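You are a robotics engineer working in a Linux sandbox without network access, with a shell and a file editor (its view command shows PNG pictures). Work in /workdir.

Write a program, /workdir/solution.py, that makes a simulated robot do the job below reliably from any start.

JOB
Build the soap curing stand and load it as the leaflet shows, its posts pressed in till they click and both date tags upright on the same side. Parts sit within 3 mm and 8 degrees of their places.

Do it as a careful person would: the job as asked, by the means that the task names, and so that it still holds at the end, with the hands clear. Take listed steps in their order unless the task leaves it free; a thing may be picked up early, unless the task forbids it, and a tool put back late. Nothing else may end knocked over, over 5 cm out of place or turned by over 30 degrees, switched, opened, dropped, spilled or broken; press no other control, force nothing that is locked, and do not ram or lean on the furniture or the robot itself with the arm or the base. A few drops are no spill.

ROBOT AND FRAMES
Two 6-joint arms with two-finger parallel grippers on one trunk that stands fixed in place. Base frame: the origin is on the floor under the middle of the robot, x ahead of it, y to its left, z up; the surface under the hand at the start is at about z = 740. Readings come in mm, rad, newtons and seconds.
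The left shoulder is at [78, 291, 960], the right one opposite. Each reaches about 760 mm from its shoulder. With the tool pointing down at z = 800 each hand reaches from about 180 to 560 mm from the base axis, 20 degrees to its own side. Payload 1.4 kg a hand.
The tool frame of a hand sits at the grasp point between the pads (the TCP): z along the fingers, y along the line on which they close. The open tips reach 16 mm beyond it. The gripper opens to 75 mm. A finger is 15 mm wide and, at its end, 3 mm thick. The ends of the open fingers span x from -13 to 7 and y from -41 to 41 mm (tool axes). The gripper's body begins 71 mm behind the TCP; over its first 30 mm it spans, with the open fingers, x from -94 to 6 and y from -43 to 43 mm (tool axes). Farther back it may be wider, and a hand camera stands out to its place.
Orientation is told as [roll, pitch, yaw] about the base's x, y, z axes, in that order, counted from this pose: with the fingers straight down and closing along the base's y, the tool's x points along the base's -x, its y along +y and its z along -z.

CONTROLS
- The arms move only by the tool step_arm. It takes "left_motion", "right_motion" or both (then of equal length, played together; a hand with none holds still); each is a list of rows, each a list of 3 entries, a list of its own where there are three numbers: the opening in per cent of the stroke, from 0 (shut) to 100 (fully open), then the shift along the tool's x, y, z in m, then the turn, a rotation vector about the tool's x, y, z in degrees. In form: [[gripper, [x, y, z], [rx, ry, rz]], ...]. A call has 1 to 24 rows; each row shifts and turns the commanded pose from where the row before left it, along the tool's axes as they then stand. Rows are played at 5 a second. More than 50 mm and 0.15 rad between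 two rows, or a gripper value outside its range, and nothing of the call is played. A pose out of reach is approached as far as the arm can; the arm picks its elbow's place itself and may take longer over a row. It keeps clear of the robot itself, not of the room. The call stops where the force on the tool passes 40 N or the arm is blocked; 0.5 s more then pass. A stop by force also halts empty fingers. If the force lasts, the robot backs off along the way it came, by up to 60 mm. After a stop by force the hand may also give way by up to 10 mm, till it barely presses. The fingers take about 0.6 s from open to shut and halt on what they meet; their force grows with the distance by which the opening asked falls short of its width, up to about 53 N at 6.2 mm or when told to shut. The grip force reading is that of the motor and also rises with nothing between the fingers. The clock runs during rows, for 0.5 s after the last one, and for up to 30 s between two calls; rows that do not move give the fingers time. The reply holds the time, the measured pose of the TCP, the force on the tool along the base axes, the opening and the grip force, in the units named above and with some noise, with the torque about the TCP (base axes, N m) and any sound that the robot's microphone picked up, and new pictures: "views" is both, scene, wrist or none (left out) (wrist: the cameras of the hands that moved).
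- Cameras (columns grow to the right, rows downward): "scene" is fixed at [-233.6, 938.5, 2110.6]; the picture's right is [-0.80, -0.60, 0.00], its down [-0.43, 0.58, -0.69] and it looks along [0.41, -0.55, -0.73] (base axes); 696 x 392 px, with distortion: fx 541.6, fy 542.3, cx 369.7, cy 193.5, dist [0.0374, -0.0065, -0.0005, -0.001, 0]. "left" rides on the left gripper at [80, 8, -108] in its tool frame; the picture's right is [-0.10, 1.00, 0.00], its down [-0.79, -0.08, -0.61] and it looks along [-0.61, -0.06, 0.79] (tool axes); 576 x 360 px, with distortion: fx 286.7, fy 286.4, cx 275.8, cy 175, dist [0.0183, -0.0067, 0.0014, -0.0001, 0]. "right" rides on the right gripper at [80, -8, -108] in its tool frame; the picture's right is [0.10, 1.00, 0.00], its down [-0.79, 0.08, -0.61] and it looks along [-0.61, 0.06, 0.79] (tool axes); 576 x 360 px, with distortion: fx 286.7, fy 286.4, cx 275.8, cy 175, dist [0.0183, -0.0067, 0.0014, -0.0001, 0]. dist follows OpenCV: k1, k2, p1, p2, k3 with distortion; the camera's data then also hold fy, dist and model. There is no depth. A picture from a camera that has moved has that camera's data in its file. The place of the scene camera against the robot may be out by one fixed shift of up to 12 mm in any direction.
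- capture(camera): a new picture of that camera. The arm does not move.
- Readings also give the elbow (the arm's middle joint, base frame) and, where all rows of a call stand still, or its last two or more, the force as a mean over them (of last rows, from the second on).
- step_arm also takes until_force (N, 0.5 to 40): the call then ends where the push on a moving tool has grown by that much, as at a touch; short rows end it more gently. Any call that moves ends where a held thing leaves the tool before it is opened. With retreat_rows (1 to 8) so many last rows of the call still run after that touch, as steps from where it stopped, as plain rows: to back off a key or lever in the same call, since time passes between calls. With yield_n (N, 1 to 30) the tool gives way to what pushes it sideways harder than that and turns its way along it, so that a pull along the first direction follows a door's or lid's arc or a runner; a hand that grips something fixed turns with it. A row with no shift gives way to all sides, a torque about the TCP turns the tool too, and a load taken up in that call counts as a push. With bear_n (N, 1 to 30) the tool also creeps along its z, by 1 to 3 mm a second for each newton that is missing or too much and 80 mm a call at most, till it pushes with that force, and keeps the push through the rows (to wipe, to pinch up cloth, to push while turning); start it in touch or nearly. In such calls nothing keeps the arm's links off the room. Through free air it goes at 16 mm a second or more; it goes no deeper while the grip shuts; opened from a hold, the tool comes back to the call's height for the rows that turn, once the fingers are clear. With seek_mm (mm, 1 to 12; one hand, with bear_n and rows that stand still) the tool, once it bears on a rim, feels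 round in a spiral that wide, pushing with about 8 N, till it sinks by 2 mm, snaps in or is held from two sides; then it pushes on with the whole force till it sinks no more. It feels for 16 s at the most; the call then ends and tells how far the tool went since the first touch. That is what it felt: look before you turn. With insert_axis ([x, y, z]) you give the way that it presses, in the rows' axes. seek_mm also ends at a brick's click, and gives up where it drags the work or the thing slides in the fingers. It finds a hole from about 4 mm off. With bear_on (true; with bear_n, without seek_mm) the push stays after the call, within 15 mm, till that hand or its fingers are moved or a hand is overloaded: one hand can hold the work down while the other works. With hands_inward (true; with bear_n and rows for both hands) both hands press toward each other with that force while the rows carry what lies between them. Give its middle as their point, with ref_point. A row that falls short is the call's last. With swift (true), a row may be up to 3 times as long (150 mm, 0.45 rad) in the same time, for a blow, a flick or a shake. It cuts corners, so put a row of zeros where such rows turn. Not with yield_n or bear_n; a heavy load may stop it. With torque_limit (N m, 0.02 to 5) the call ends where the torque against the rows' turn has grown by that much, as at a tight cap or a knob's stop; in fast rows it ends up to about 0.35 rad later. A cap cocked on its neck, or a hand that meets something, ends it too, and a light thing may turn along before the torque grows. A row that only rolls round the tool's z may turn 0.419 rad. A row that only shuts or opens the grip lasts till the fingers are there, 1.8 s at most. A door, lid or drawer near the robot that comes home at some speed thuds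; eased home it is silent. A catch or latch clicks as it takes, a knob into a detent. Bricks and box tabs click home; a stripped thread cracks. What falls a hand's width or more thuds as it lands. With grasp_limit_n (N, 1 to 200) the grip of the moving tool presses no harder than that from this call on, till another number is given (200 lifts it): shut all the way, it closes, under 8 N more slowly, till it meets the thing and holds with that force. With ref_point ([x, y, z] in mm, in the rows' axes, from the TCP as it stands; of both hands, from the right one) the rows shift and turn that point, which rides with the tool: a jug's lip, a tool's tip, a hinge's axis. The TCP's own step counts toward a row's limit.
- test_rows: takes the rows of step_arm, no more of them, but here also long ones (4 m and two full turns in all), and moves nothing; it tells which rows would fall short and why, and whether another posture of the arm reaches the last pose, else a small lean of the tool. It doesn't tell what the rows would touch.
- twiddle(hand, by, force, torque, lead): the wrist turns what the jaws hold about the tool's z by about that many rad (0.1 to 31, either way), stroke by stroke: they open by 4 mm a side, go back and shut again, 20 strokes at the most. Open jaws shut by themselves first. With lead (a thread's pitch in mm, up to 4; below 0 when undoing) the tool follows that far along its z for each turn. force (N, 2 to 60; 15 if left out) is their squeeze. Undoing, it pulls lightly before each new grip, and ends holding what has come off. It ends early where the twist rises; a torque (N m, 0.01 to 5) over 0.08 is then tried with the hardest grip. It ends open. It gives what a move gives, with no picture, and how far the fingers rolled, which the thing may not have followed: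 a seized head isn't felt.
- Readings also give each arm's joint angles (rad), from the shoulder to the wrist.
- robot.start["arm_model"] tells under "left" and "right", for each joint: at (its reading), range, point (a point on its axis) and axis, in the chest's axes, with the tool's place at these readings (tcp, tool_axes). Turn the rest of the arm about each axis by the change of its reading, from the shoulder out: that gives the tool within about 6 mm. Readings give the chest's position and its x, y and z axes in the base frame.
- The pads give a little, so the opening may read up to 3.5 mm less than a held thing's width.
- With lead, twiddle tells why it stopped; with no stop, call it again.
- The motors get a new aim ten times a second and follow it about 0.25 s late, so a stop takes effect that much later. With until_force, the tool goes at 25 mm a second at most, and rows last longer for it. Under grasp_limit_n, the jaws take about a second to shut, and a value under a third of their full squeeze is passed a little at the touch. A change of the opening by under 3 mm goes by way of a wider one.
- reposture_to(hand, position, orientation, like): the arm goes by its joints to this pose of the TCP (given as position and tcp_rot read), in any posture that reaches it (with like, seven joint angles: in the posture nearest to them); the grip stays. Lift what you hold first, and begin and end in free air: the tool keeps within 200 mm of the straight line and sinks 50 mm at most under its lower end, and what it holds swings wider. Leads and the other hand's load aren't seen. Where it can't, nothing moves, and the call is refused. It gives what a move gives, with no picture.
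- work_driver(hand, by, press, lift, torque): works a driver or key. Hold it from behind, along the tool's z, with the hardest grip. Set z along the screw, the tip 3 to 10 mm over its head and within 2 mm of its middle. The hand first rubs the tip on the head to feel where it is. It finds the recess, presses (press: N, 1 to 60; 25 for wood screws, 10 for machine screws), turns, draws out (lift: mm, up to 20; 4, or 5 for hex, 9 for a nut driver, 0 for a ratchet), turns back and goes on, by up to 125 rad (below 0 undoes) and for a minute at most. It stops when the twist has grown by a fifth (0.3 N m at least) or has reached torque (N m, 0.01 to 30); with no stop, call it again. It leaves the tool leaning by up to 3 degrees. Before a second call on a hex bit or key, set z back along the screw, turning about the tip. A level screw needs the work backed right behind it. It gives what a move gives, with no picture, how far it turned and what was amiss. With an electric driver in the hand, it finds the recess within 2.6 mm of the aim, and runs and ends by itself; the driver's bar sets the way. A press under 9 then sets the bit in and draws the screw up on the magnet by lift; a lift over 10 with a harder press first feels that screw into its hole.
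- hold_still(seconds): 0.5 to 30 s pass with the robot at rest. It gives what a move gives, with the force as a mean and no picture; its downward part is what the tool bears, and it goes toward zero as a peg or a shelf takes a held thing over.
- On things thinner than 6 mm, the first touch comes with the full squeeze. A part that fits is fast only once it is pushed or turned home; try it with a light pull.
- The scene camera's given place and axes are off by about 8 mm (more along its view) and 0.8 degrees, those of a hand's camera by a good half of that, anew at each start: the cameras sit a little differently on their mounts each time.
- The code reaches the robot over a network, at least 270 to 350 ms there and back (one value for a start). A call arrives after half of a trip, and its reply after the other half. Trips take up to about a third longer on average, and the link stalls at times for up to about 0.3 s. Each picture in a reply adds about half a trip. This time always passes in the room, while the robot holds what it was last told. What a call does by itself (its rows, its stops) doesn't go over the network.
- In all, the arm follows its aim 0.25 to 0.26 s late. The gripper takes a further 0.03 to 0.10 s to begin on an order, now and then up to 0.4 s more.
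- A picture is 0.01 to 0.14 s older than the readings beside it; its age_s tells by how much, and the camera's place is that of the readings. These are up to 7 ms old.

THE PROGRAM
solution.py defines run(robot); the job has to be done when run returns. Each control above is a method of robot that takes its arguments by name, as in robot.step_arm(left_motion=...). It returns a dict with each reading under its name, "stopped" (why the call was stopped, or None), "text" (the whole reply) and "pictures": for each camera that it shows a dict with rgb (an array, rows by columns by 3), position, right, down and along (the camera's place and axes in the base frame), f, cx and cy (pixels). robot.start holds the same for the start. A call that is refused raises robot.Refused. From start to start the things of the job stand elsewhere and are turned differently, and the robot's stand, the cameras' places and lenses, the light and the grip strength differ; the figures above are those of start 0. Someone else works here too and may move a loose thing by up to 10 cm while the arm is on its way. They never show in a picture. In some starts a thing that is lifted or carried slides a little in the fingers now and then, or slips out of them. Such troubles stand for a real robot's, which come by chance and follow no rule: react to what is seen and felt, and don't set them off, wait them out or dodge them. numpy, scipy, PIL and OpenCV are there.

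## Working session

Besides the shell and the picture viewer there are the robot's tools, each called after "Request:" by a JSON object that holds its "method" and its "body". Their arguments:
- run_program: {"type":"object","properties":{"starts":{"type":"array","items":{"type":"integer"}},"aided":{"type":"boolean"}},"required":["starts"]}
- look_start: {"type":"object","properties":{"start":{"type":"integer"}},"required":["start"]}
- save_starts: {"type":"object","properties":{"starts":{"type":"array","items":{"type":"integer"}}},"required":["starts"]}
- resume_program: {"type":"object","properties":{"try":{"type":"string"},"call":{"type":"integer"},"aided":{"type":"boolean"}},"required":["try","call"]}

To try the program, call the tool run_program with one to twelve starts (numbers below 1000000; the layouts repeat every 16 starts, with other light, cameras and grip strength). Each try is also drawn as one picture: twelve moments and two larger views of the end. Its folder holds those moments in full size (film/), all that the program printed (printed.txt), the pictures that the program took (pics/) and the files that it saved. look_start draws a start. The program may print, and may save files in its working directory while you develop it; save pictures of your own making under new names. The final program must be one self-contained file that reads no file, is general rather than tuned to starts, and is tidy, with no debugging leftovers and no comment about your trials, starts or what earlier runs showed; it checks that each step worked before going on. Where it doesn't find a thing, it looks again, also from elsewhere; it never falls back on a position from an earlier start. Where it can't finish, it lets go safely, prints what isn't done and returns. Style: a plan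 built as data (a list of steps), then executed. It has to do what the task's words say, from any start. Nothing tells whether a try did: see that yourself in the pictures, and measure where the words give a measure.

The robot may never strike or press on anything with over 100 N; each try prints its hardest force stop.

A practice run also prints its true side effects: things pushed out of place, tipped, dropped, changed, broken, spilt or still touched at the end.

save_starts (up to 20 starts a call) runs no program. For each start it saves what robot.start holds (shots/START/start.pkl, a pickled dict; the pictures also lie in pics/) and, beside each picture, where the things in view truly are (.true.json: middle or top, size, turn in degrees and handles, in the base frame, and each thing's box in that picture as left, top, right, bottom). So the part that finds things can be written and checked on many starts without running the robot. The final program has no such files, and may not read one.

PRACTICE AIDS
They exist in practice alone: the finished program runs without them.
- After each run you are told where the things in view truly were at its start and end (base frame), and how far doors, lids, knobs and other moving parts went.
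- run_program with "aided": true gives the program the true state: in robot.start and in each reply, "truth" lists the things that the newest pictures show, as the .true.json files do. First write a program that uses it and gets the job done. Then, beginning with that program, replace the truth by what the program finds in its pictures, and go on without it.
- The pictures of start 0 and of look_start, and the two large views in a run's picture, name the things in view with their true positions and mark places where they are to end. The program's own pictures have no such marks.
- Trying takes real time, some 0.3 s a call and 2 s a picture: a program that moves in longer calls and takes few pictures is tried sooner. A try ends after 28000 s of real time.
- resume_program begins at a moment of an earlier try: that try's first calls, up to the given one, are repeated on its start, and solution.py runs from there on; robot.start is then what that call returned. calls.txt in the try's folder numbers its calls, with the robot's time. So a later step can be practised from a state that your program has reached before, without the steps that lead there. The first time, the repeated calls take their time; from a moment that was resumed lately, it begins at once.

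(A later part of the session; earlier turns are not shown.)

View /workdir/v/a.png

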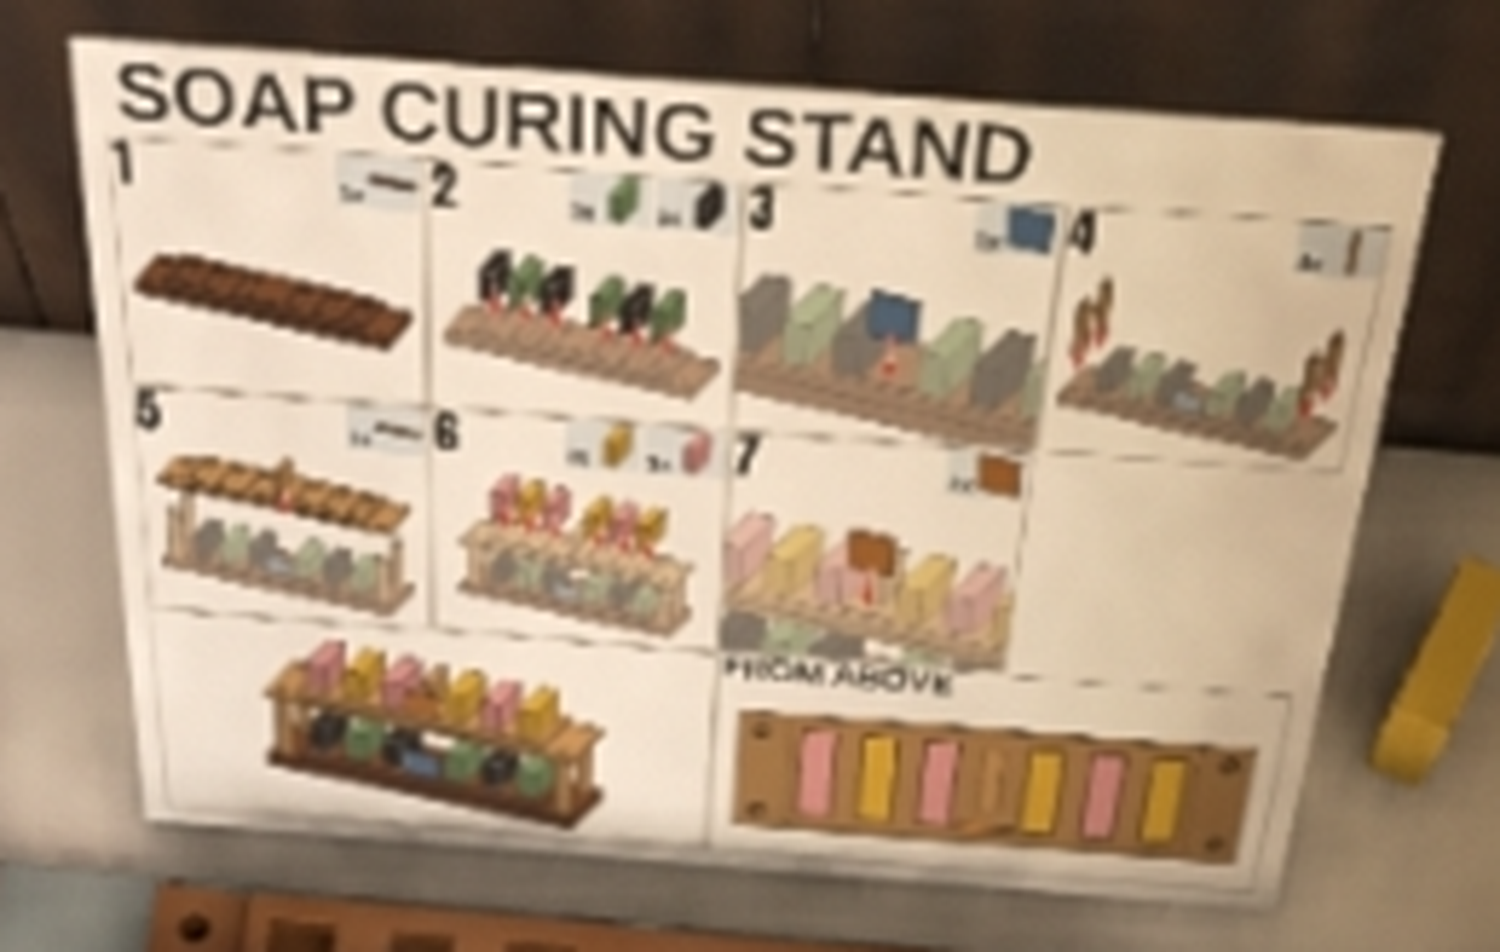

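```bash
cd /workdir; cat > k0.py <<'E'
import pickle,numpy as np
from scipy.spatial.transform import Rotation as Ro
np.set_printoptions(precision=3,suppress=True,linewidth=160)
for s in [0,1,5,9]:
  S=pickle.load(open(f'shots/{s}/start.pkl','rb'))
  for h in ['left','right']:
    m=S['arm_model'][h]
    P=np.array(m['point']);A=np.array(m['axis']);q=np.array(m['at']);t=np.array(m['tcp']);R=np.array(m['tool_axes']).T
    for i in range(7):
        if i==2: continue
        r=Ro.from_rotvec(-q[i]*A[i]/np.linalg.norm(A[i])).as_matrix()
        for j in range(i+1,7):
            P[j]=P[i]+r@(P[j]-P[i]);A[j]=r@A[j]
        t=P[i]+r@(t-P[i]);R=r@R
    print(s,h,S['chest position'],S[h+'_position'],S[h+'_tcp_rot'],S[h+'_joint angles'])
    if s in (0,5): print(np.hstack([P,A]));print(t);print(R)
  for c in ['left','right','scene']:
    p=S[c] if c in S else S['pictures'][c]
    print(c,p['f'],p['cx'],p['cy'],p['dist'],p['rgb'].shape,p['position'])
E
python3 k0.py; python3 -c "
import pickle
for s in range(16):
    S=pickle.load(open(f'shots/{s}/start.pkl','rb'));print(s,S['left_position'],S['right_position'],S['left_tcp_rot'],S['chest position'],[ (S[c]['f'],S[c]['rgb'].shape[:2],S[c]['model']) for c in ['left','right','scene']], list(S.keys())[-5:])
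"; pip list 2>/dev/null
```

```text
0 left [0.1, 0.1, 960.0] [288.0, 168.1, 1002.0] [-0.007, 0.002, -0.003] [0.449, 0.115, 0.0, 1.616, 1.407, 1.564, 0.443]
[[ 60.    300.    -40.9     0.      0.     -1.   ]
 [ 79.992 299.96    0.     -0.      1.      0.   ]
 [ 79.992 299.96    0.      0.      0.      0.   ]
 [ 79.976 299.935 263.958  -0.      1.     -0.   ]
 [ 19.908 300.008 508.988  -0.      1.      0.   ]
 [-19.591 299.972 582.957  -1.     -0.     -0.   ]
 [ 19.976 264.649 582.967  -0.      1.      0.   ]]
[ 63.922 133.695 583.006]
[[ 1. -0.  0.]
 [ 0. -0. -1.]
 [ 0.  1. -0.]]
0 right [0.1, 0.1, 960.0] [314.4, -112.4, 969.8] [0.007, 0.0, 0.003] [0.559, 0.305, 0.0, 1.511, 1.321, 1.566, 0.555]
[[  60.    -300.     -40.9      0.       0.       1.   ]
 [  79.949 -299.98     0.      -0.       1.       0.   ]
 [  79.949 -299.98     0.       0.       0.       0.   ]
 [  79.998 -299.948  263.991   -0.       1.       0.   ]
 [  20.008 -299.972  508.974   -0.       1.       0.   ]
 [ -19.528 -300.023  582.94     1.       0.       0.   ]
 [  19.999 -264.687  582.908    0.       1.       0.   ]]
[  63.98  -133.713  582.93 ]
[[ 1. -0.  0.]
 [-0.  0.  1.]
 [-0. -1.  0.]]
left 286.7 275.8 175.0 [ 0.018 -0.007  0.001 -0.     0.   ] (360, 576, 3) [ 208.2  176.8 1109.8]
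right 286.7 275.8 175.0 [ 0.018 -0.007  0.001 -0.     0.   ] (360, 576, 3) [ 234.2 -121.2 1077.9]
scene 541.6 369.7 193.5 [ 0.037 -0.006 -0.001 -0.001  0.   ] (392, 696, 3) [-233.6  938.5 2110.6]
1 left [0.0, -0.1, 959.9] [320.6, 232.5, 969.4] [0.003, -0.004, -0.003] [0.222, 0.15, 0.0, 1.705, 1.285, 1.576, 0.218]
1 right [0.0, -0.1, 959.9] [283.3, -432.2, 968.4] [-0.007, 0.003, -0.005] [-0.456, 0.099, 0.0, 1.766, 1.274, 1.58, -0.449]
left 286.7 275.8 175.0 [ 0.018 -0.007  0.001 -0.     0.   ] (360, 576, 3) [ 240.6  239.9 1077.5]
right 286.7 275.8 175.0 [ 0.018 -0.007  0.001 -0.     0.   ] (360, 576, 3) [ 203.8 -438.8 1076.8]
scene 510.1 369.7 193.5 [ 0.037 -0.006 -0.001 -0.001  0.   ] (392, 696, 3) [ -48.8  751.6 1876.7]
5 left [-0.1, -0.1, 960.0] [293.8, 158.1, 990.3] [-0.004, 0.002, -0.004] [0.469, 0.152, 0.0, 1.621, 1.368, 1.566, 0.466]
[[ 60.    300.    -40.9     0.      0.     -1.   ]
 [ 79.991 299.942   0.      0.      1.      0.   ]
 [ 79.991 299.942   0.      0.      0.      0.   ]
 [ 80.04  299.958 264.018   0.      1.      0.   ]
 [ 20.088 299.915 508.981   0.      1.     -0.   ]
 [-19.407 300.02  583.001  -1.      0.      0.   ]
 [ 20.098 264.739 582.967  -0.      1.     -0.   ]]
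[ 64.09  133.769 582.94 ]
[[ 1. -0.  0.]
 [ 0.  0. -1.]
 [ 0.  1.  0.]]
5 right [-0.1, -0.1, 960.0] [273.3, -447.4, 970.2] [-0.007, 0.0, -0.008] [-0.517, 0.091, 0.0, 1.77, 1.278, 1.578, -0.51]
[[  60.    -300.     -40.9      0.       0.       1.   ]
 [  80.019 -299.999    0.      -0.       1.       0.   ]
 [  80.019 -299.999    0.       0.       0.       0.   ]
 [  80.017 -299.982  263.965   -0.       1.       0.   ]
 [  20.003 -299.993  508.992   -0.       1.      -0.   ]
 [ -19.503 -300.01   582.959    1.       0.       0.   ]
 [  20.087 -264.672  582.966    0.       1.      -0.   ]]
[  64.043 -133.689  583.023]
[[ 1. -0.  0.]
 [ 0. -0.  1.]
 [-0. -1. -0.]]
left 286.7 275.8 175.0 [ 0.018 -0.007  0.001 -0.     0.   ] (360, 576, 3) [ 214.1  166.8 1098.9]
right 286.7 275.8 175.0 [ 0.018 -0.007  0.001 -0.     0.   ] (360, 576, 3) [ 192.9 -453.3 1078.2]
scene 541.6 369.7 193.5 [ 0.037 -0.006 -0.001 -0.001  0.   ] (392, 696, 3) [  14.2  189.1 2132.4]
9 left [0.0, 0.1, 960.0] [336.5, 206.2, 969.9] [-0.007, -0.002, -0.003] [0.281, 0.234, 0.0, 1.604, 1.302, 1.564, 0.278]
9 right [0.0, 0.1, 960.0] [309.4, -125.5, 1002.7] [0.007, 0.0, 0.002] [0.534, 0.269, 0.0, 1.429, 1.44, 1.566, 0.532]
left 286.7 275.8 175.0 [ 0.018 -0.007  0.001 -0.     0.   ] (360, 576, 3) [ 256.4  214.8 1077.9]
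right 286.7 275.8 175.0 [ 0.018 -0.007  0.001 -0.     0.   ] (360, 576, 3) [ 229.1 -133.8 1111.1]
scene 541.6 369.7 193.5 [ 0.037 -0.006 -0.001 -0.001  0.   ] (392, 696, 3) [-157.9  867.9 2308.7]Traceback (most recent call last):
  File "<string>", line 4, in <module>
    S=pickle.load(open(f'shots/{s}/start.pkl','rb'));print(s,S['left_position'],S['right_position'],S['left_tcp_rot'],S['chest position'],[ (S[c]['f'],S[c]['rgb'].shape[:2],S[c]['model']) for c in ['left','right','scene']], list(S.keys())[-5:])
                                                                                                                                             ~^^^
KeyError: 'left'
```

```bash
cd /workdir; python3 -c "
import pickle
for s in range(16):
    S=pickle.load(open(f'shots/{s}/start.pkl','rb'));P=S['pictures'];print(s,S['left_position'],S['right_position'],S['chest position'],[ (P[c]['f'],P[c]['cx'],P[c]['rgb'].shape[:2]) for c in ['left','right','scene']], P['scene']['position'])
"; python3 -m pip list 2>/dev/null; python3 -c "
import cv2,numpy,scipy;print(cv2.__version__,numpy.__version__,scipy.__version__)"; which gcc g++ cc; lscpu | head -20
```

```text
0 [288.0, 168.1, 1002.0] [314.4, -112.4, 969.8] [0.1, 0.1, 960.0] [(286.7, 275.8, (360, 576)), (286.7, 275.8, (360, 576)), (541.6, 369.7, (392, 696))] [-233.6  938.5 2110.6]
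1 [320.6, 232.5, 969.4] [283.3, -432.2, 968.4] [0.0, -0.1, 959.9] [(286.7, 275.8, (360, 576)), (286.7, 275.8, (360, 576)), (510.1, 369.7, (392, 696))] [ -48.8  751.6 1876.7]
2 [263.2, 74.4, 993.3] [243.0, -482.3, 1000.8] [-0.1, 0.0, 960.1] [(286.7, 275.8, (360, 576)), (286.7, 275.8, (360, 576)), (541.6, 369.7, (392, 696))] [-226.8  903.9 2038.7]
3 [346.8, 190.0, 970.6] [273.8, -445.7, 969.1] [-0.1, 0.1, 960.0] [(286.7, 275.8, (360, 576)), (286.7, 275.8, (360, 576)), (541.6, 369.7, (392, 696))] [ 146.6  -36.9 1870. ]
4 [242.5, 481.5, 968.9] [276.2, -439.7, 1007.4] [0.1, 0.0, 960.1] [(286.7, 275.8, (360, 576)), (286.7, 275.8, (360, 576)), (541.6, 369.7, (392, 696))] [  46.7  468.7 1691.8]
5 [293.8, 158.1, 990.3] [273.3, -447.4, 970.2] [-0.1, -0.1, 960.0] [(286.7, 275.8, (360, 576)), (286.7, 275.8, (360, 576)), (541.6, 369.7, (392, 696))] [  14.2  189.1 2132.4]
6 [269.6, 50.0, 969.8] [316.1, -236.9, 990.4] [-0.0, -0.0, 960.1] [(286.7, 275.8, (360, 576)), (286.7, 275.8, (360, 576)), (441.3, 369.7, (392, 696))] [ 154.8  398.1 1616.7]
7 [297.4, 151.8, 969.9] [264.8, -452.7, 1014.3] [-0.1, 0.0, 959.9] [(286.7, 275.8, (360, 576)), (286.7, 275.8, (360, 576)), (460.0, 369.7, (392, 696))] [ -20.8  323.4 1738. ]
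8 [265.6, 458.8, 968.7] [345.0, -192.6, 969.8] [0.1, 0.1, 960.0] [(286.7, 275.8, (360, 576)), (286.7, 275.8, (360, 576)), (541.6, 369.7, (392, 696))] [  77.1  438.9 1700.3]
9 [336.5, 206.2, 969.9] [309.4, -125.5, 1002.7] [0.0, 0.1, 960.0] [(286.7, 275.8, (360, 576)), (286.7, 275.8, (360, 576)), (541.6, 369.7, (392, 696))] [-157.9  867.9 2308.7]
10 [288.3, 168.0, 1026.0] [284.1, -423.3, 968.1] [0.0, 0.2, 960.1] [(286.7, 275.8, (360, 576)), (286.7, 275.8, (360, 576)), (497.4, 369.7, (392, 696))] [  76.3  705.  1952.7]
11 [279.5, 280.1, 969.3] [301.1, -389.5, 967.5] [-0.2, -0.1, 960.2] [(286.7, 275.8, (360, 576)), (286.7, 275.8, (360, 576)), (541.6, 369.7, (392, 696))] [-1008.6  1293.4  2223. ]
12 [312.2, 117.7, 969.9] [250.8, -472.3, 968.2] [0.1, 0.2, 960.0] [(286.7, 275.8, (360, 576)), (286.7, 275.8, (360, 576)), (541.6, 369.7, (392, 696))] [-390.4  867.  2109.6]
13 [322.7, 226.8, 969.8] [285.9, -421.9, 970.0] [-0.2, -0.1, 959.8] [(286.7, 275.8, (360, 576)), (286.7, 275.8, (360, 576)), (541.6, 369.7, (392, 696))] [-329.9 1095.7 1172.4]
14 [345.6, 274.7, 998.7] [290.4, -412.0, 968.1] [-0.0, -0.1, 959.9] [(286.7, 275.8, (360, 576)), (286.7, 275.8, (360, 576)), (541.6, 369.7, (392, 696))] [ 129.4  -79.1 1830.3]
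15 [293.1, 410.1, 966.9] [217.5, -504.6, 969.7] [-0.1, -0.1, 960.2] [(286.7, 275.8, (360, 576)), (286.7, 275.8, (360, 576)), (408.0, 369.7, (392, 696))] [ 132.7   76.7 1880.8]
4.12.0 2.3.5 1.16.1which: no gcc in (/usr/local/sbin:/usr/local/bin:/usr/sbin:/usr/bin:/sbin:/bin)
which: no g++ in (/usr/local/sbin:/usr/local/bin:/usr/sbin:/usr/bin:/sbin:/bin)
which: no cc in (/usr/local/sbin:/usr/local/bin:/usr/sbin:/usr/bin:/sbin:/bin)
bash: lscpu: command not found
```

```bash
mkdir -p /workdir/dev; cd /workdir; cat > dev/kin.py <<'E'
import numpy as np
from scipy.spatial.transform import Rotation as Ro
R0=np.diag([-1.,1,-1])
def rx(a): c,s=np.cos(a),np.sin(a); return np.array([[1,0,0],[0,c,-s],[0,s,c]])
def ry(a): c,s=np.cos(a),np.sin(a); return np.array([[c,0,s],[0,1,0],[-s,0,c]])
def rz(a): c,s=np.cos(a),np.sin(a); return np.array([[c,-s,0],[s,c,0],[0,0,1]])
def T(R=np.eye(3),p=(0,0,0)):
    M=np.eye(4);M[:3,:3]=R;M[:3,3]=p;return M
def inv(M): return T(M[:3,:3].T,-M[:3,:3].T@M[:3,3])
def tool(p,yaw=0,lean=0,roll=0):
    "degrees; lean>0: fingers point away from the camera side"
    return T(rz(np.radians(yaw))@rx(np.radians(roll))@ry(-np.radians(lean))@R0,p)
SIDE={'left':1,'right':-1}
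LO=np.array([-2.58,-1.535,0.035,-1.535,0.035,-2.059]);HI=np.array([3.01,2.059,3.05,1.535,3.106,2.059])
def fk(h,q,links=False):
    s=SIDE[h]
    P=np.array([[60,300*s,960],[80,300*s,960],[80,300*s,1224],[20,300*s,1469],[20,300*s,1543],[20,300*s,1543.]])
    A=np.array([[0,0,-s],[0,1,0],[0,1,0],[0,1,0],[-s,0,0],[0,s,0.]])
    M=np.eye(4);L=[]
    for p,a,t in zip(P,A,q):
        r=Ro.from_rotvec(a*t).as_matrix();M=M@T(r,p-r@p);L.append((M[:3,:3]@p+M[:3,3],M[:3,:3]@a))
    M=M@T(np.array([[1,0,0],[0,0,-s],[0,s,0]]),(64,133.7*s,1543))
    return (M,L) if links else M
def ik(h,M):
    s=SIDE[h];R=M[:3,:3]
    W=M[:3,3]-44*R[:,0]-166.3*R[:,2]-[60,300*s,960]
    az=np.arctan2(W[1],W[0]);Rl=rz(-az)@R
    z=Rl[:,2];ph=np.arctan2(z[0],z[2])%(2*np.pi)
    r=np.hypot(W[0],W[1])-20-74*np.sin(ph);hh=W[2]-74*np.cos(ph)
    d=np.hypot(r,hh);a,b=264,np.hypot(60,245)
    c=(d*d-a*a-b*b)/(2*a*b)
    if c>1: return None,a+b-d
    e=np.arccos(c);q2=np.arctan2(r,hh)-np.arctan2(b*np.sin(e),a+b*c);q3=e+np.arctan2(60,245)
    q4=ph-q2-q3
    R4=ry(-ph)@Rl
    q5=np.arctan2(R4[2,2],-s*R4[1,2])
    R5=rx(s*q5)@R4@np.array([[1,0,0],[0,0,-s],[0,s,0]]).T
    q6=s*np.arctan2(R5[0,2],R5[0,0])
    return np.array([-s*az,q2,q3,q4,q5,q6]),a+b-d
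def ok(h,M,m=8):
    q,sl=ik(h,M)
    return q is not None and sl>m and np.all(q>LO+.03) and np.all(q<HI-.03)
if __name__=='__main__':
    import pickle
    np.set_printoptions(precision=3,suppress=True,linewidth=160)
    S=pickle.load(open('shots/0/start.pkl','rb'))
    for h in SIDE:
        q=np.delete(S[h+'_joint angles'],2);M=fk(h,q);print(M[:3,3],S[h+'_position'],q,ik(h,M))
        q=np.array([.3,.8,1.2,.4,1.1,-1.5]);print(ik(h,fk(h,q)))
    for z in (750,780,810,880,920,1000):
        print(z,[(l,max([r for r in range(200,800,5) if ok('right',tool([60+r,-300,z],0,l))],default=0),min([r for r in range(50,800,5) if ok('right',tool([60+r,-300,z],0,l))],default=0)) for l in (-45,-30,-15,0,15,25,35,45,55,65)])
    for lean in (0,15,25,35,45,55):
        print(lean,[(x,max([y for y in range(-300,400,5) if ok('right',tool([x,y,800],0,lean))],default=None),max([y for y in range(-300,400,5) if ok('right',tool([x,y,890],0,lean))],default=None)) for x in (400,446,486,536,586,620)])
E
python3 dev/kin.py
```

```text
[ 288.108  167.902 1002.096] [288.0, 168.1, 1002.0] [0.449 0.115 1.616 1.407 1.564 0.443] (array([0.449, 0.115, 1.616, 1.407, 1.564, 0.443]), np.float64(117.33761793891648))
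(array([ 0.3,  0.8,  1.2,  0.4,  1.1, -1.5]), np.float64(58.28516672901014))
[ 339.115 -151.805  969.968] [314.4, -112.4, 969.8] [0.559 0.305 1.511 1.321 1.566 0.555] (array([0.559, 0.305, 1.511, 1.321, 1.566, 0.555]), np.float64(100.69812206744092))
(array([ 0.3,  0.8,  1.2,  0.4,  1.1, -1.5]), np.float64(58.28516672901014))
750 [(-45, 275, 50), (-30, 355, 50), (-15, 420, 50), (0, 480, 65), (15, 545, 130), (25, 585, 175), (35, 625, 215), (45, 665, 255), (55, 695, 285), (65, 720, 380)]
780 [(-45, 265, 50), (-30, 345, 50), (-15, 420, 50), (0, 480, 50), (15, 540, 110), (25, 585, 160), (35, 625, 210), (45, 665, 250), (55, 695, 285), (65, 725, 345)]
810 [(-45, 250, 50), (-30, 330, 50), (-15, 410, 50), (0, 475, 50), (15, 535, 50), (25, 580, 120), (35, 620, 185), (45, 660, 240), (55, 695, 285), (65, 725, 315)]
880 [(-45, 0, 50), (-30, 275, 50), (-15, 370, 50), (0, 455, 50), (15, 520, 50), (25, 565, 50), (35, 605, 80), (45, 650, 130), (55, 690, 170), (65, 720, 290)]
920 [(-45, 0, 50), (-30, 220, 50), (-15, 335, 50), (0, 435, 50), (15, 505, 50), (25, 550, 50), (35, 595, 60), (45, 640, 105), (55, 680, 155), (65, 715, 195)]
1000 [(-45, 0, 0), (-30, 0, 0), (-15, 0, 0), (0, 340, 110), (15, 460, 75), (25, 505, 60), (35, 555, 60), (45, 605, 90), (55, 650, 115), (65, 690, 150)]
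0 [(400, 50, 15), (446, -5, -50), (486, -75, -135), (536, -260, None), (586, None, None), (620, None, None)]
15 [(400, 110, 80), (446, 70, 35), (486, 25, -15), (536, -50, -105), (586, -180, None), (620, None, None)]
25 [(400, 140, 115), (446, 110, 80), (486, 75, 40), (536, 15, -20), (586, -60, -115), (620, -145, -260)]
35 [(400, 170, 145), (446, 140, 115), (486, 115, 85), (536, 70, 40), (586, 10, -25), (620, -45, -90)]
45 [(400, 190, 175), (446, 170, 150), (486, 150, 125), (536, 110, 90), (586, 60, 35), (620, 20, -10)]
55 [(400, 215, 200), (446, 195, 180), (486, 175, 160), (536, 145, 130), (586, 105, 85), (620, 70, 50)]/workdir/dev/kin.py:33: RuntimeWarning: invalid value encountered in arccos
  e=np.arccos(c);q2=np.arctan2(r,hh)-np.arctan2(b*np.sin(e),a+b*c);q3=e+np.arctan2(60,245)
```

```bash
cd /workdir; sed -i 's/\[-s,0,0\],\[0,s,0.\]\]/[-s,0,0],[0,1,0.]]/; s/q6=s\*np.arctan2/q6=np.arctan2/; s/if c>1: return/if abs(c)>1: return/' dev/kin.py; python3 dev/kin.py | head -6
cat > dev/head.py <<'E'
import pickle,os,time
class Rob:
    def __init__(s,robot):
        s.r=robot;s.last=robot.start;s.log=[];s.cmd={h:s.pose(h) for h in SIDE};s.g={h:100 for h in SIDE}
    def pose(s,h):
        a=s.last[h+'_tcp_rot'];return T(rz(a[2])@ry(a[1])@rx(a[0])@R0,s.last[h+'_position'])
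    def call(s,name,tag='',**k):
        t=time.time();r=getattr(s.r,name)(**k);s.log.append((name,tag,k,r,{h:s.cmd[h].copy() for h in SIDE}))
        s.last={**s.last,**r};s.dt=time.time()-t;return r
    def rows(s,h,M,g,step=40,hold=0):
        D=inv(s.cmd[h])@M;rv=Ro.from_matrix(D[:3,:3]).as_rotvec()
        n=max(1,int(np.ceil(max(np.linalg.norm(D[:3,3])/step,np.linalg.norm(rv)/.13))))
        out=[];prev=np.eye(4)
        for i in range(1,n+1):
            C=T(Ro.from_rotvec(rv*i/n).as_matrix(),D[:3,3]*i/n);d=inv(prev)@C;prev=C
            out.append([g,(d[:3,3]/1000).tolist(),np.degrees(Ro.from_matrix(d[:3,:3]).as_rotvec()).tolist()])
        return out+[[g,[0,0,0],[0,0,0]]]*hold
    def go(s,h,M,g=None,step=40,hold=1,tag='',**k):
        if g is not None: s.g[h]=g
        rows=s.rows(h,M,s.g[h],step,hold);s.cmd[h]=M.copy()
        while len(rows)>24: s.call('step_arm',**{h+'_motion':rows[:20]});rows=rows[20:]
        r=s.call('step_arm',tag,**{h+'_motion':rows},**k)
        E=inv(M)@s.pose(h)
        print(tag,h,'t',r['time_s'],'dt %.1f'%s.dt,'tgt',M[:3,3].round(1),'err',(s.pose(h)[:3,3]-M[:3,3]).round(1),np.degrees(Ro.from_matrix(E[:3,:3]).as_rotvec()).round(1),'F',r[h+'_contact_force'],'w',r[h+'_gripper_width'],r[h+'_finger_force'],r['stopped'])
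        return r
    def save(s): pickle.dump((s.r.start,s.log),open('log.pkl','wb'))
E
cat > dev/e1.py <<'E'
def run(robot):
    print(os.getcwd(),os.listdir('.'),[a for a in dir(robot) if not a.startswith('_')])
    R=Rob(robot)
    try:
        h='right'
        R.go('left',tool([300,400,1000]),views='both')
        for p,y,l in [([400,-72,900],0,-15),([400,-72,850],0,-30),([400,-200,850],0,0),([400,-200,830],30,-20),([430,-72,850],0,25),([520,-72,850],0,25),([540,-72,830],0,15),([530,-200,830],0,0),([530,-200,830],0,25),([480,-72,950],0,45),([520,-150,900],0,45),([380,-332,850],0,0),([380,-380,840],0,15),([380,-380,850],-90,0),([380,-380,850],60,0)]:
            r=R.go(h,tool(p,y,l),views='wrist')
        print(r['text']);print(r.keys())
        R.go(h,tool([380,-380,950],0,0),g=30,hold=4,views='both')
        R.go(h,tool([380,-380,950],0,0),g=0,hold=4,views='both')
        R.go(h,tool([300,-400,1000],0,0),g=100,hold=4)
        h='left'
        for p,y,l in [([400,220,950],0,0),([400,180,920],0,0),([400,220,900],0,25),([400,220,900],-60,0),([400,100,900],-60,0),([400,50,900],0,-10),([450,0,900],0,25),([480,0,950],-10,45)]:
            r=R.go(h,tool(p,y,l),views='wrist')
        R.go(h,tool([400,300,950],0,0),g=30,hold=4,views='both')
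        R.go(h,tool([400,300,950],0,0),g=0,hold=4,views='both')
    finally: R.save()
E
mk(){ (sed '/^if __name__/,$d' dev/kin.py; cat dev/head.py $1) > solution.py; }; mk dev/e1.py
```

```text
[ 288.108  167.902 1002.096] [288.0, 168.1, 1002.0] [0.449 0.115 1.616 1.407 1.564 0.443] (array([0.449, 0.115, 1.616, 1.407, 1.564, 0.443]), np.float64(117.33761793891648))
(array([ 0.3,  0.8,  1.2,  0.4,  1.1, -1.5]), np.float64(58.28516672901014))
[ 314.522 -112.493  970.19 ] [314.4, -112.4, 969.8] [0.559 0.305 1.511 1.321 1.566 0.555] (array([0.559, 0.305, 1.511, 1.321, 1.566, 0.555]), np.float64(100.69812206744092))
(array([ 0.3,  0.8,  1.2,  0.4,  1.1, -1.5]), np.float64(58.28516672901014))
750 [(-45, 275, 50), (-30, 355, 50), (-15, 420, 50), (0, 480, 65), (15, 545, 130), (25, 585, 175), (35, 625, 215), (45, 665, 255), (55, 695, 285), (65, 720, 380)]
780 [(-45, 265, 50), (-30, 345, 50), (-15, 420, 50), (0, 480, 50), (15, 540, 110), (25, 585, 160), (35, 625, 210), (45, 665, 250), (55, 695, 285), (65, 725, 345)]
```

Request:
{"method": "run_program", "body": {"starts": [0], "aided": true}}

```text
start 0: the program ran to its end; ended at 70 s after 29 calls; force stops 0; side effects: none; picture: runs/003_start0/film.png
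truly, at the start (base frame, mm): curing stand base middle [536.0, -72.0, 761.0], turned -90.0 degrees; upper deck middle [396.0, -72.0, 775.0], turned -90.0 degrees; fresh charcoal soap middle [398.0, -339.0, 771.0], turned 89.0 degrees; fresh clay soap middle [553.0, 154.0, 771.0], turned 106.0 degrees; fresh charcoal soap middle [725.0, -335.0, 765.0], turned 139.0 degrees; fresh clay soap middle [368.0, 386.0, 768.0], turned -18.0 degrees; fresh charcoal soap middle [692.0, 231.0, 765.0], turned 63.0 degrees; fresh clay soap middle [387.0, -520.0, 765.0], turned -85.0 degrees; fresh rose soap middle [430.0, 229.0, 771.0], turned 135.0 degrees; fresh honey soap middle [517.0, -306.0, 771.0], turned 156.0 degrees; fresh rose soap middle [544.0, 402.0, 765.0], turned 72.0 degrees; fresh honey soap middle [521.0, -475.0, 771.0], turned 178.0 degrees; fresh rose soap middle [504.0, 246.0, 771.0], turned 168.0 degrees; fresh honey soap middle [418.0, -279.0, 771.0], turned -98.0 degrees; blue date tag middle [348.0, -422.0, 766.0], turned -90.0 degrees; orange date tag middle [348.0, -332.0, 766.0], turned -90.0 degrees
truly, at the end (base frame, mm): curing stand base middle [536.0, -72.0, 761.0], turned -90.0 degrees; upper deck middle [396.0, -72.0, 775.0], turned -90.0 degrees; fresh charcoal soap middle [398.0, -339.0, 771.0], turned 89.0 degrees; fresh clay soap middle [553.0, 154.0, 771.0], turned 106.0 degrees; fresh charcoal soap middle [725.0, -335.0, 765.0], turned 139.0 degrees; fresh clay soap middle [368.0, 386.0, 768.0], turned -18.0 degrees; fresh charcoal soap middle [692.0, 231.0, 765.0], turned 63.0 degrees; fresh clay soap middle [387.0, -520.0, 765.0], turned -85.0 degrees; fresh rose soap middle [430.0, 229.0, 771.0], turned 135.0 degrees; fresh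 honey soap middle [517.0, -306.0, 771.0], turned 156.0 degrees; fresh rose soap middle [544.0, 402.0, 765.0], turned 72.0 degrees; fresh honey soap middle [521.0, -475.0, 771.0], turned 178.0 degrees; fresh rose soap middle [504.0, 246.0, 771.0], turned 168.0 degrees; fresh honey soap middle [418.0, -279.0, 771.0], turned -98.0 degrees; blue date tag middle [348.0, -422.0, 766.0], turned -90.0 degrees; orange date tag middle [348.0, -332.0, 766.0], turned -90.0 degrees
 1.62, 1.401, 1.571, -0.33]
left_elbow: [109.2, 316.5, 1222.4]
right_position: [363.7, -387.5, 897.6]
right_tcp_rot: [-0.246, -0.152, 1.061]
right_contact_force: [3.5, -1.2, 1.3]
right_ft_torque: [0.02, 0.0, -0.01]
right_gripper_width: 74.5
right_finger_force: 0.0
right_joint angles: [-0.182, 0.023, 0.0, 2.15, 0.686, 1.51, -1.215]
right_elbow: [85.0, -302.4, 1224.0]
right joints allow a turn about the tool's z of: [3.491, -0.698]
chest position: [0.1, 0.1, 960.0]
chest axes: [[1.0, 0.0, 0.0], [0.0, 1.0, 0.0], [0.0, 0.0, 1.0]]
dict_keys(['stopped', 'text', 'time_s', 'left_position', 'left_tcp_rot', 'left_contact_force', 'left_ft_torque', 'left_gripper_width', 'left_finger_force', 'left_joint angles', 'left_elbow', 'right_position', 'right_tcp_rot', 'right_contact_force', 'right_ft_torque', 'right_gripper_width', 'right_finger_force', 'right_joint angles', 'right_elbow', "right joints allow a turn about the tool's z of", 'chest position', 'chest axes', 'truth', 'pictures'])
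 right t 41.1 dt 5.8 tgt [ 380. -380.  950.] err [-43.5  -9.4  43.4] [ -0.3 -16.7  -0.2] F [-2.0, 0.0, -0.9] w 22.9 0.1 None
 right t 43.5 dt 3.6 tgt [ 380. -380.  950.] err [-43.5  -8.7  43.6] [ -0.2 -16.7  -0. ] F [2.2, -0.9, 0.4] w 0.0 40.3 None
 right t 46.0 dt 2.5 tgt [ 300. -400. 1000.] err [-55.6  -9.2  18.5] [ -0.  -16.6   0.5] F [0.7, -1.4, 0.9] w 75.1 0.0 None
 left t 48.3 dt 3.3 tgt [400. 220. 950.] err [-2.  -0.5 -0.6] [0.2 0.  0.2] F [-3.3, 0.1, -0.7] w 74.8 0.1 None
 left t 49.9 dt 2.6 tgt [400. 180. 920.] err [-0.6 -0.8  1.5] [0.3 0.  0.2] F [-0.8, 0.6, 0.4] w 74.8 0.0 None
 left t 52.0 dt 3.6 tgt [400. 220. 900.] err [-1.7 -0.4 -1.3] [ 0.   0.5 -0.3] F [3.6, -1.0, 0.0] w 74.8 0.0 None
 left t 54.9 dt 3.9 tgt [400. 220. 900.] err [ 0.8 -0.1  0.7] [-0.2 -0.3 -0. ] F [-3.2, 1.0, -0.5] w 74.8 0.0 None
 left t 56.8 dt 2.1 tgt [400. 100. 900.] err [-1.3  0.5 -0.5] [ 0.  -0.2  0.1] F [-2.1, 0.1, -0.4] w 74.8 0.2 None
 left t 59.8 dt 3.6 tgt [400.  50. 900.] err [-1.6  7.4 -3.2] [-0.8 -1.3  7. ] F [-3.6, 1.8, -0.8] w 74.8 0.1 None
 left t 62.1 dt 3.2 tgt [450.   0. 900.] err [-8.3  1.4 -0.4] [ 3.4 -0.9  6. ] F [3.7, -3.6, 1.1] w 74.8 0.0 None
 left t 64.0 dt 3.0 tgt [480.   0. 950.] err [-8.9 -1.  -0.8] [ 5.  -1.   4.4] F [2.0, -1.1, 0.2] w 74.8 0.0 None
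 left t 67.4 dt 5.8 tgt [400. 300. 950.] err [25.   5.8 -5.5] [ 0.7 -1.5  6.3] F [-3.6, 0.2, -1.1] w 23.3 0.0 None
 left t 69.8 dt 3.4 tgt [400. 300. 950.] err [25.2  5.7 -5.3] [ 0.7 -1.5  6.5] F [-0.2, 0.3, -0.2] w 0.1 40.5 None
```

```bash
cd /workdir; ls runs/003_start0 runs/003_start0/pics | head -30; head -c 3500 runs/003_start0/printed.txt; head -20 runs/003_start0/calls.txt | cut -c1-200; python3 -c "
import pickle
st,log=pickle.load(open('runs/003_start0/log.pkl','rb'))
for i,l in enumerate(log):
    t=l[3]['text'].split('\n')
    x=[a for a in t if not a.startswith(('left','right','chest','time'))]
    if x: print(i,x)
print(log[3][3]['truth'])
"
```

```text
runs/003_start0:
calls.txt
film
film.png
log.pkl
pics
printed.txt
solution.py

runs/003_start0/pics:
000_left.json
000_left.png
000_right.json
000_right.png
000_scene.json
000_scene.png
001_left.json
001_left.png
001_scene.json
001_scene.png
002_right.json
002_right.png
003_right.json
003_right.png
004_right.json
004_right.png
006_right.json
006_right.png
007_right.json
007_right.png
/workdir/runs/003_start0 ['.link', 'solution.py', 'printed.txt', 'pics'] ['Refused', 'start']
 left t 2.1 dt 3.8 tgt [ 300.  400. 1000.] err [ 2.  -1.3  0.6] [-0.1 -0.2 -0.3] F [-1.1, 0.4, -1.6] w 74.8 0.1 None
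 right t 3.9 dt 2.5 tgt [400. -72. 900.] err [-15.8  -7.3  11.5] [-0.2 -3.2  0.3] F [-4.0, -2.4, 0.4] w 74.5 0.0 None
 right t 5.0 dt 2.0 tgt [400. -72. 850.] err [-15.8  -7.3  56.3] [ -0.2 -17.2  -0.1] F [-2.2, -0.5, 0.2] w 74.5 0.1 None
 right t 7.3 dt 3.1 tgt [ 400. -200.  850.] err [-17.9  -7.9  53.4] [ -0.3 -16.7   0.4] F [2.7, 0.7, -0.7] w 74.5 0.1 None
 right t 9.5 dt 3.6 tgt [ 400. -200.  830.] err [-11.   -5.8  55.5] [  7.4 -15.    3. ] F [-2.5, -0.6, -0.3] w 74.5 0.0 None
 right t 12.3 dt 3.8 tgt [430. -72. 850.] err [-19.9  -7.4  62.1] [ -0.4 -16.1  -0.2] F [1.7, 1.9, 0.3] w 74.5 0.1 None
 right t 14.1 dt 3.1 tgt [520. -72. 850.] err [-21.5  -9.1  92. ] [ -0.4 -16.9   0.6] F [-2.9, -1.3, -0.8] w 74.5 0.0 None
 right t 15.8 dt 2.7 tgt [540. -72. 830.] err [-16.1  -7.7  97.6] [ -0.2 -17.1   0.3] F [-3.8, -1.7, 0.2] w 74.5 0.1 None
 right t 17.7 dt 2.7 tgt [ 530. -200.  830.] err [-14.8  -7.1  94.8] [ -0.1 -17.1   0.2] F [-5.7, -1.0, -1.4] w 74.5 0.0 None
 right t 19.7 dt 2.7 tgt [ 530. -200.  830.] err [-16.2  -6.9  91.7] [ -0.4 -16.2   0.6] F [2.0, 0.2, -0.3] w 74.5 0.1 None
 right t 21.9 dt 3.9 tgt [480. -72. 950.] err [-49.9  -9.1  70.5] [ -0.1 -16.4  -0. ] F [0.4, -0.5, -0.8] w 74.5 0.1 None
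 right t 23.7 dt 2.9 tgt [ 520. -150.  900.] err [-35.9  -9.4  87.7] [ -0.1 -16.7   0.6] F [0.5, 0.0, 1.5] w 74.5 0.1 None
 right t 26.4 dt 3.5 tgt [ 380. -332.  850.] err [-14.   -6.6  48.6] [ -0.2 -16.9   0.1] F [-1.6, 0.2, -0.4] w 74.5 0.0 None
 right t 28.2 dt 3.0 tgt [ 380. -380.  840.] err [-13.3  -7.1  48. ] [ -0.2 -16.5   0.2] F [2.2, -1.4, 0.1] w 74.5 0.0 None
 right t 32.0 dt 4.3 tgt [ 380. -380.  850.] err [-15.4  -8.9  48.1] [-17.1   0.1  -0.1] F [-1.7, 0.6, -0.2] w 74.5 0.0 None
 right t 37.5 dt 6.6 tgt [ 380. -380.  850.] err [-16.3  -7.5  47.6] [14.  -8.8  0.3] F [3.5, -1.2, 1.3] w 74.5 0.0 None
time_s: 37.5
left_position: [302.4, 398.7, 1000.6]
left_tcp_rot: [0.0, -0.003, 0.004]
left_contact_force: [-0.3, -0.5, -0.3]
left_ft_torque: [0.03, 0.0, 0.03]
left_gripper_width: 74.8
left_finger_force: 0.0
left_joint angles: [-0.333, 0.117, 0.0, 1.62, 1.401, 1.571, -0.33]
left_elbow: [109.2, 316.5, 1222.4]
right_position: [363.7, -387.5, 897.6]
right_tcp_rot: [-0.246, -0.152, 1.061]
right_contact_force: [3.5, -1.2, 1.3]
right_ft_torque: [0.02, 0.0, -0.01]
right_gripper_width: 74.5
right_finger_force: 0.0
right_joint angles: [-0.182, 0.023, 0.0, 2.15, 0.686, 1.51, -1.215]
right_elbow: [85.0, -302.4, 1224.0]
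right joints allow a turn about the tool's z of: [3.491, -0.698]
chest position: [0.1, 0.1, 960.0]
chest axes: [[1.0, 0.0, 0.0], [0.0, 1.0, 0.0], [0.0, 0.0, 1.0]]
dict_keys(['stopped', 'text', 'time_s', 'left_position', 'left_tcp_rot', 'left_contact_force', 'left_ft_torque', 'left_gripper_width', 'left_finger_force', 'left_joint angles', 'left_elbow', 'right_position', 'right_tcp_rot', 'right_contact_force', 'right_ft_torque', 'right_gripper_width', 'right_finger_force', 'right_joint angles', 'right_elbow', "right joints allow a turn about the tool's z of", 'chest position', 'chest axes', 'truth', 'pictures'])
 right t 41.1 dt 5.8 tgt [ 380. -380.  950.] err [-43.5  -9.4  43.4] [ -0.3 -16.7  -0.2] F [-2.0, 0.0, -0.9] w 22.9 0.1 None
 right t 43.5 dt 3.6 tgt [ 380. -380.  950.] err [-43.5  -8.7  43.6] [ -0.2 -16.7  -0. ] 1 2.1 s step_arm
2 3.9 s step_arm
3 5.0 s step_arm
4 7.3 s step_arm
5 9.5 s step_arm
6 12.3 s step_arm
7 14.1 s step_arm
8 15.8 s step_arm
9 17.7 s step_arm
10 19.7 s step_arm
11 21.9 s step_arm
12 23.7 s step_arm
13 26.4 s step_arm
14 28.2 s step_arm
15 32.0 s step_arm
16 37.5 s step_arm
17 41.1 s step_arm
18 43.5 s step_arm
19 46.0 s step_arm
20 48.3 s step_arm
[{'name': 'curing stand base', 'centre': [536.0, -72.0, 761.0], 'size': [356.0, 100.0, 30.0], 'yaw': -90.0, 'tilt': 0, 'foot_top_z': [746.0, 776.0]}, {'name': 'upper deck', 'centre': [396.0, -72.0, 775.0], 'size': [356.0, 100.0, 58.0], 'yaw': -90.0, 'tilt': 0, 'foot_top_z': [746.0, 804.0]}, {'name': 'fresh charcoal soap', 'centre': [398.0, -339.0, 771.0], 'size': [22.0, 70.0, 50.0], 'yaw': 89.0, 'tilt': 0, 'foot_top_z': [746.0, 796.0]}, {'name': 'fresh clay soap', 'centre': [553.0, 154.0, 771.0], 'size': [22.0, 70.0, 50.0], 'yaw': 106.0, 'tilt': 0, 'foot_top_z': [746.0, 796.0]}, {'name': 'fresh charcoal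 soap', 'centre': [725.0, -335.0, 765.0], 'size': [22.0, 70.0, 50.0], 'yaw': 139.0, 'tilt': 0, 'foot_top_z': [740.0, 790.0]}, {'name': 'fresh clay soap', 'centre': [368.0, 386.0, 768.0], 'size': [22.0, 70.0, 50.0], 'yaw': -18.0, 'tilt': 6, 'foot_top_z': [740.0, 797.0]}, {'name': 'fresh charcoal soap', 'centre': [692.0, 231.0, 765.0], 'size': [22.0, 70.0, 50.0], 'yaw': 63.0, 'tilt': 0, 'foot_top_z': [740.0, 790.0]}, {'name': 'fresh clay soap', 'centre': [387.0, -520.0, 765.0], 'size': [22.0, 70.0, 50.0], 'yaw': -85.0, 'tilt': 0, 'foot_top_z': [740.0, 790.0]}, {'name': 'fresh rose soap', 'centre': [430.0, 229.0, 771.0], 'size': [22.0, 70.0, 50.0], 'yaw': 135.0, 'tilt': 0, 'foot_top_z': [746.0, 796.0]}, {'name': 'fresh honey soap', 'centre': [517.0, -306.0, 771.0], 'size': [22.0, 70.0, 50.0], 'yaw': 156.0, 'tilt': 0, 'foot_top_z': [746.0, 796.0]}, {'name': 'fresh rose soap', 'centre': [544.0, 402.0, 765.0], 'size': [22.0, 70.0, 50.0], 'yaw': 72.0, 'tilt': 0, 'foot_top_z': [740.0, 790.0]}, {'name': 'fresh honey soap', 'centre': [521.0, -475.0, 771.0], 'size': [22.0, 70.0, 50.0], 'yaw': 178.0, 'tilt': 0, 'foot_top_z': [746.0, 796.0]}, {'name': 'fresh rose soap', 'centre': [504.0, 246.0, 771.0], 'size': [22.0, 70.0, 50.0], 'yaw': 168.0, 'tilt': 0, 'foot_top_z': [746.0, 796.0]}, {'name': 'fresh honey soap', 'centre': [418.0, -279.0, 771.0], 'size': [22.0, 70.0, 50.0], 'yaw': -98.0, 'tilt': 0, 'foot_top_z': [746.0, 796.0]}, {'name': 'blue date tag', 'centre': [348.0, -422.0, 766.0], 'size': [40.0, 3.0, 40.0], 'yaw': -90.0, 'tilt': 0, 'foot_top_z': [746.0, 786.0]}, {'name': 'orange date tag', 'centre': [348.0, -332.0, 766.0], 'size': [40.0, 3.0, 40.0], 'yaw': -90.0, 'tilt': 0, 'foot_top_z': [746.0, 786.0]}]
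```

View /workdir/runs/003_start0/film.png

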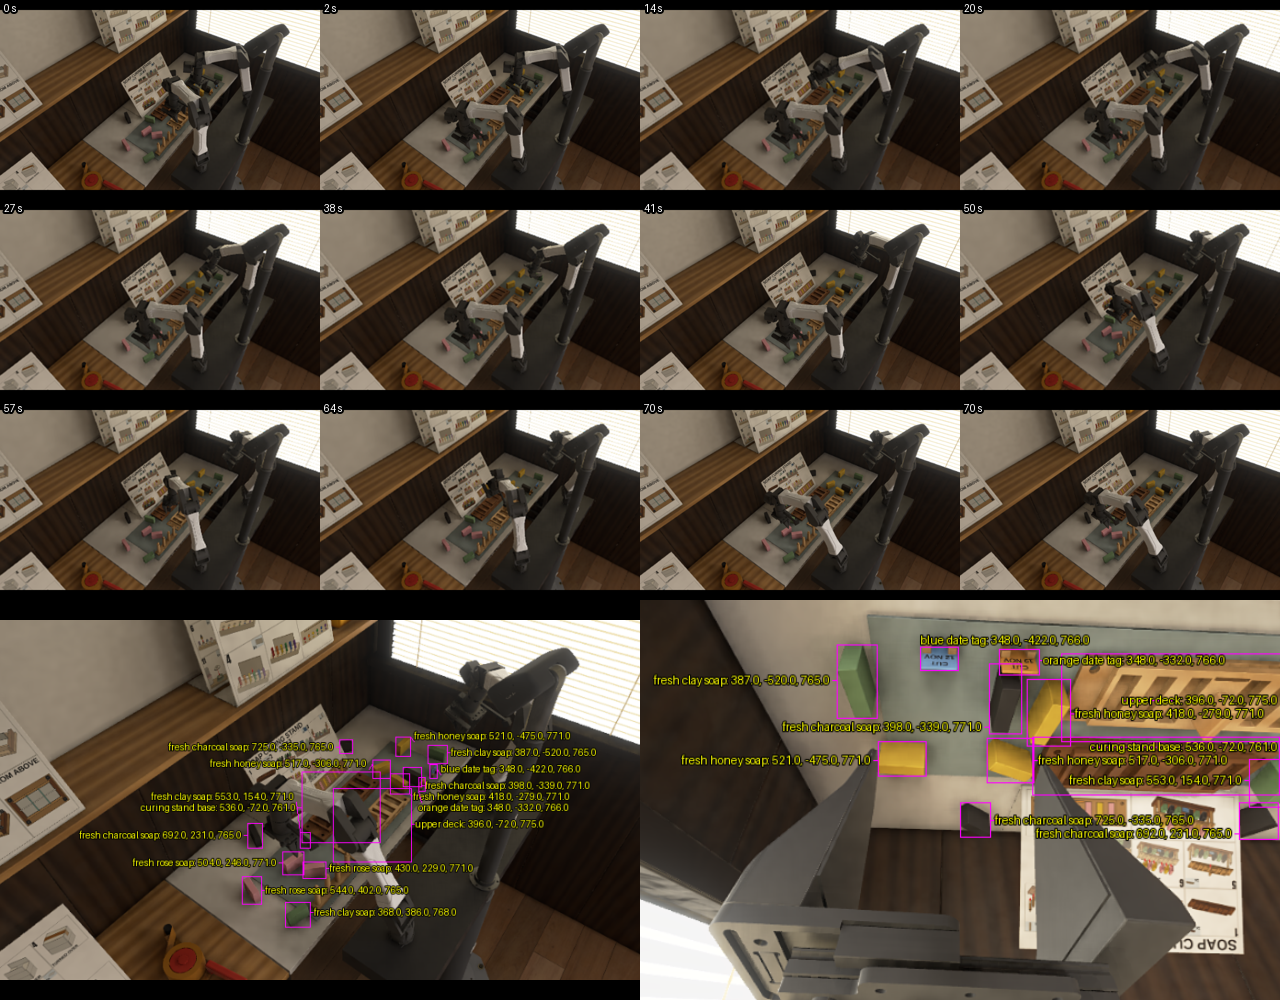

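```bash
cd /workdir; cat > dev/sheet.py <<'E'
import sys
from PIL import Image,ImageDraw
def sheet(files,out,cols=2,scale=1.0,rot=True,crop=None):
    ims=[]
    for f in files:
        im=Image.open(f).convert('RGB') if isinstance(f,str) else Image.fromarray(f)
        if rot and not (isinstance(f,str) and 'scene' in f): im=im.rotate(180)
        if crop: im=im.crop(crop)
        im=im.resize((int(im.width*scale),int(im.height*scale)),Image.LANCZOS)
        ImageDraw.Draw(im).text((3,3),f.split('/')[-1] if isinstance(f,str) else str(len(ims)),fill=(0,255,255));ims.append(im)
    w=max(i.width for i in ims);h=max(i.height for i in ims)
    W=Image.new('RGB',(w*cols,h*((len(ims)+cols-1)//cols)))
    for i,im in enumerate(ims): W.paste(im,(i%cols*w,i//cols*h))
    W.save(out)
if __name__=='__main__':
    sheet(sys.argv[3:],'v/a.png',int(sys.argv[1]),float(sys.argv[2]))
E
python3 dev/sheet.py 3 0.9 runs/003_start0/pics/0{02,04,06,08,09,10,11,12,13,14,15,16}_right.png; ls runs/003_start0/pics/*.png | xargs -n1 basename | tr '\n' ' '
```

```text
000_left.png 000_right.png 000_scene.png 001_left.png 001_scene.png 002_right.png 003_right.png 004_right.png 006_right.png 007_right.png 008_right.png 010_right.png 011_right.png 012_right.png 014_right.png 015_right.png 016_right.png 018_right.png 019_right.png 021_right.png 023_right.png 023_scene.png 024_right.png 024_scene.png 026_left.png 027_left.png 029_left.png 030_left.png 031_left.png 033_left.png 034_left.png 035_left.png 037_left.png 037_scene.png 038_left.png 038_scene.png Traceback (most recent call last):
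  File "/workdir/dev/sheet.py", line 16, in <module>
    sheet(sys.argv[3:],'v/a.png',int(sys.argv[1]),float(sys.argv[2]))
    ~~~~~^^^^^^^^^^^^^^^^^^^^^^^^^^^^^^^^^^^^^^^^^^^^^^^^^^^^^^^^^^^^
  File "/workdir/dev/sheet.py", line 6, in sheet
    im=Image.open(f).convert('RGB') if isinstance(f,str) else Image.fromarray(f)
       ~~~~~~~~~~^^^
    fp = builtins.open(filename, "rb")
FileNotFoundError: [Errno 2] No such file or directory: 'runs/003_start0/pics/009_right.png'
```

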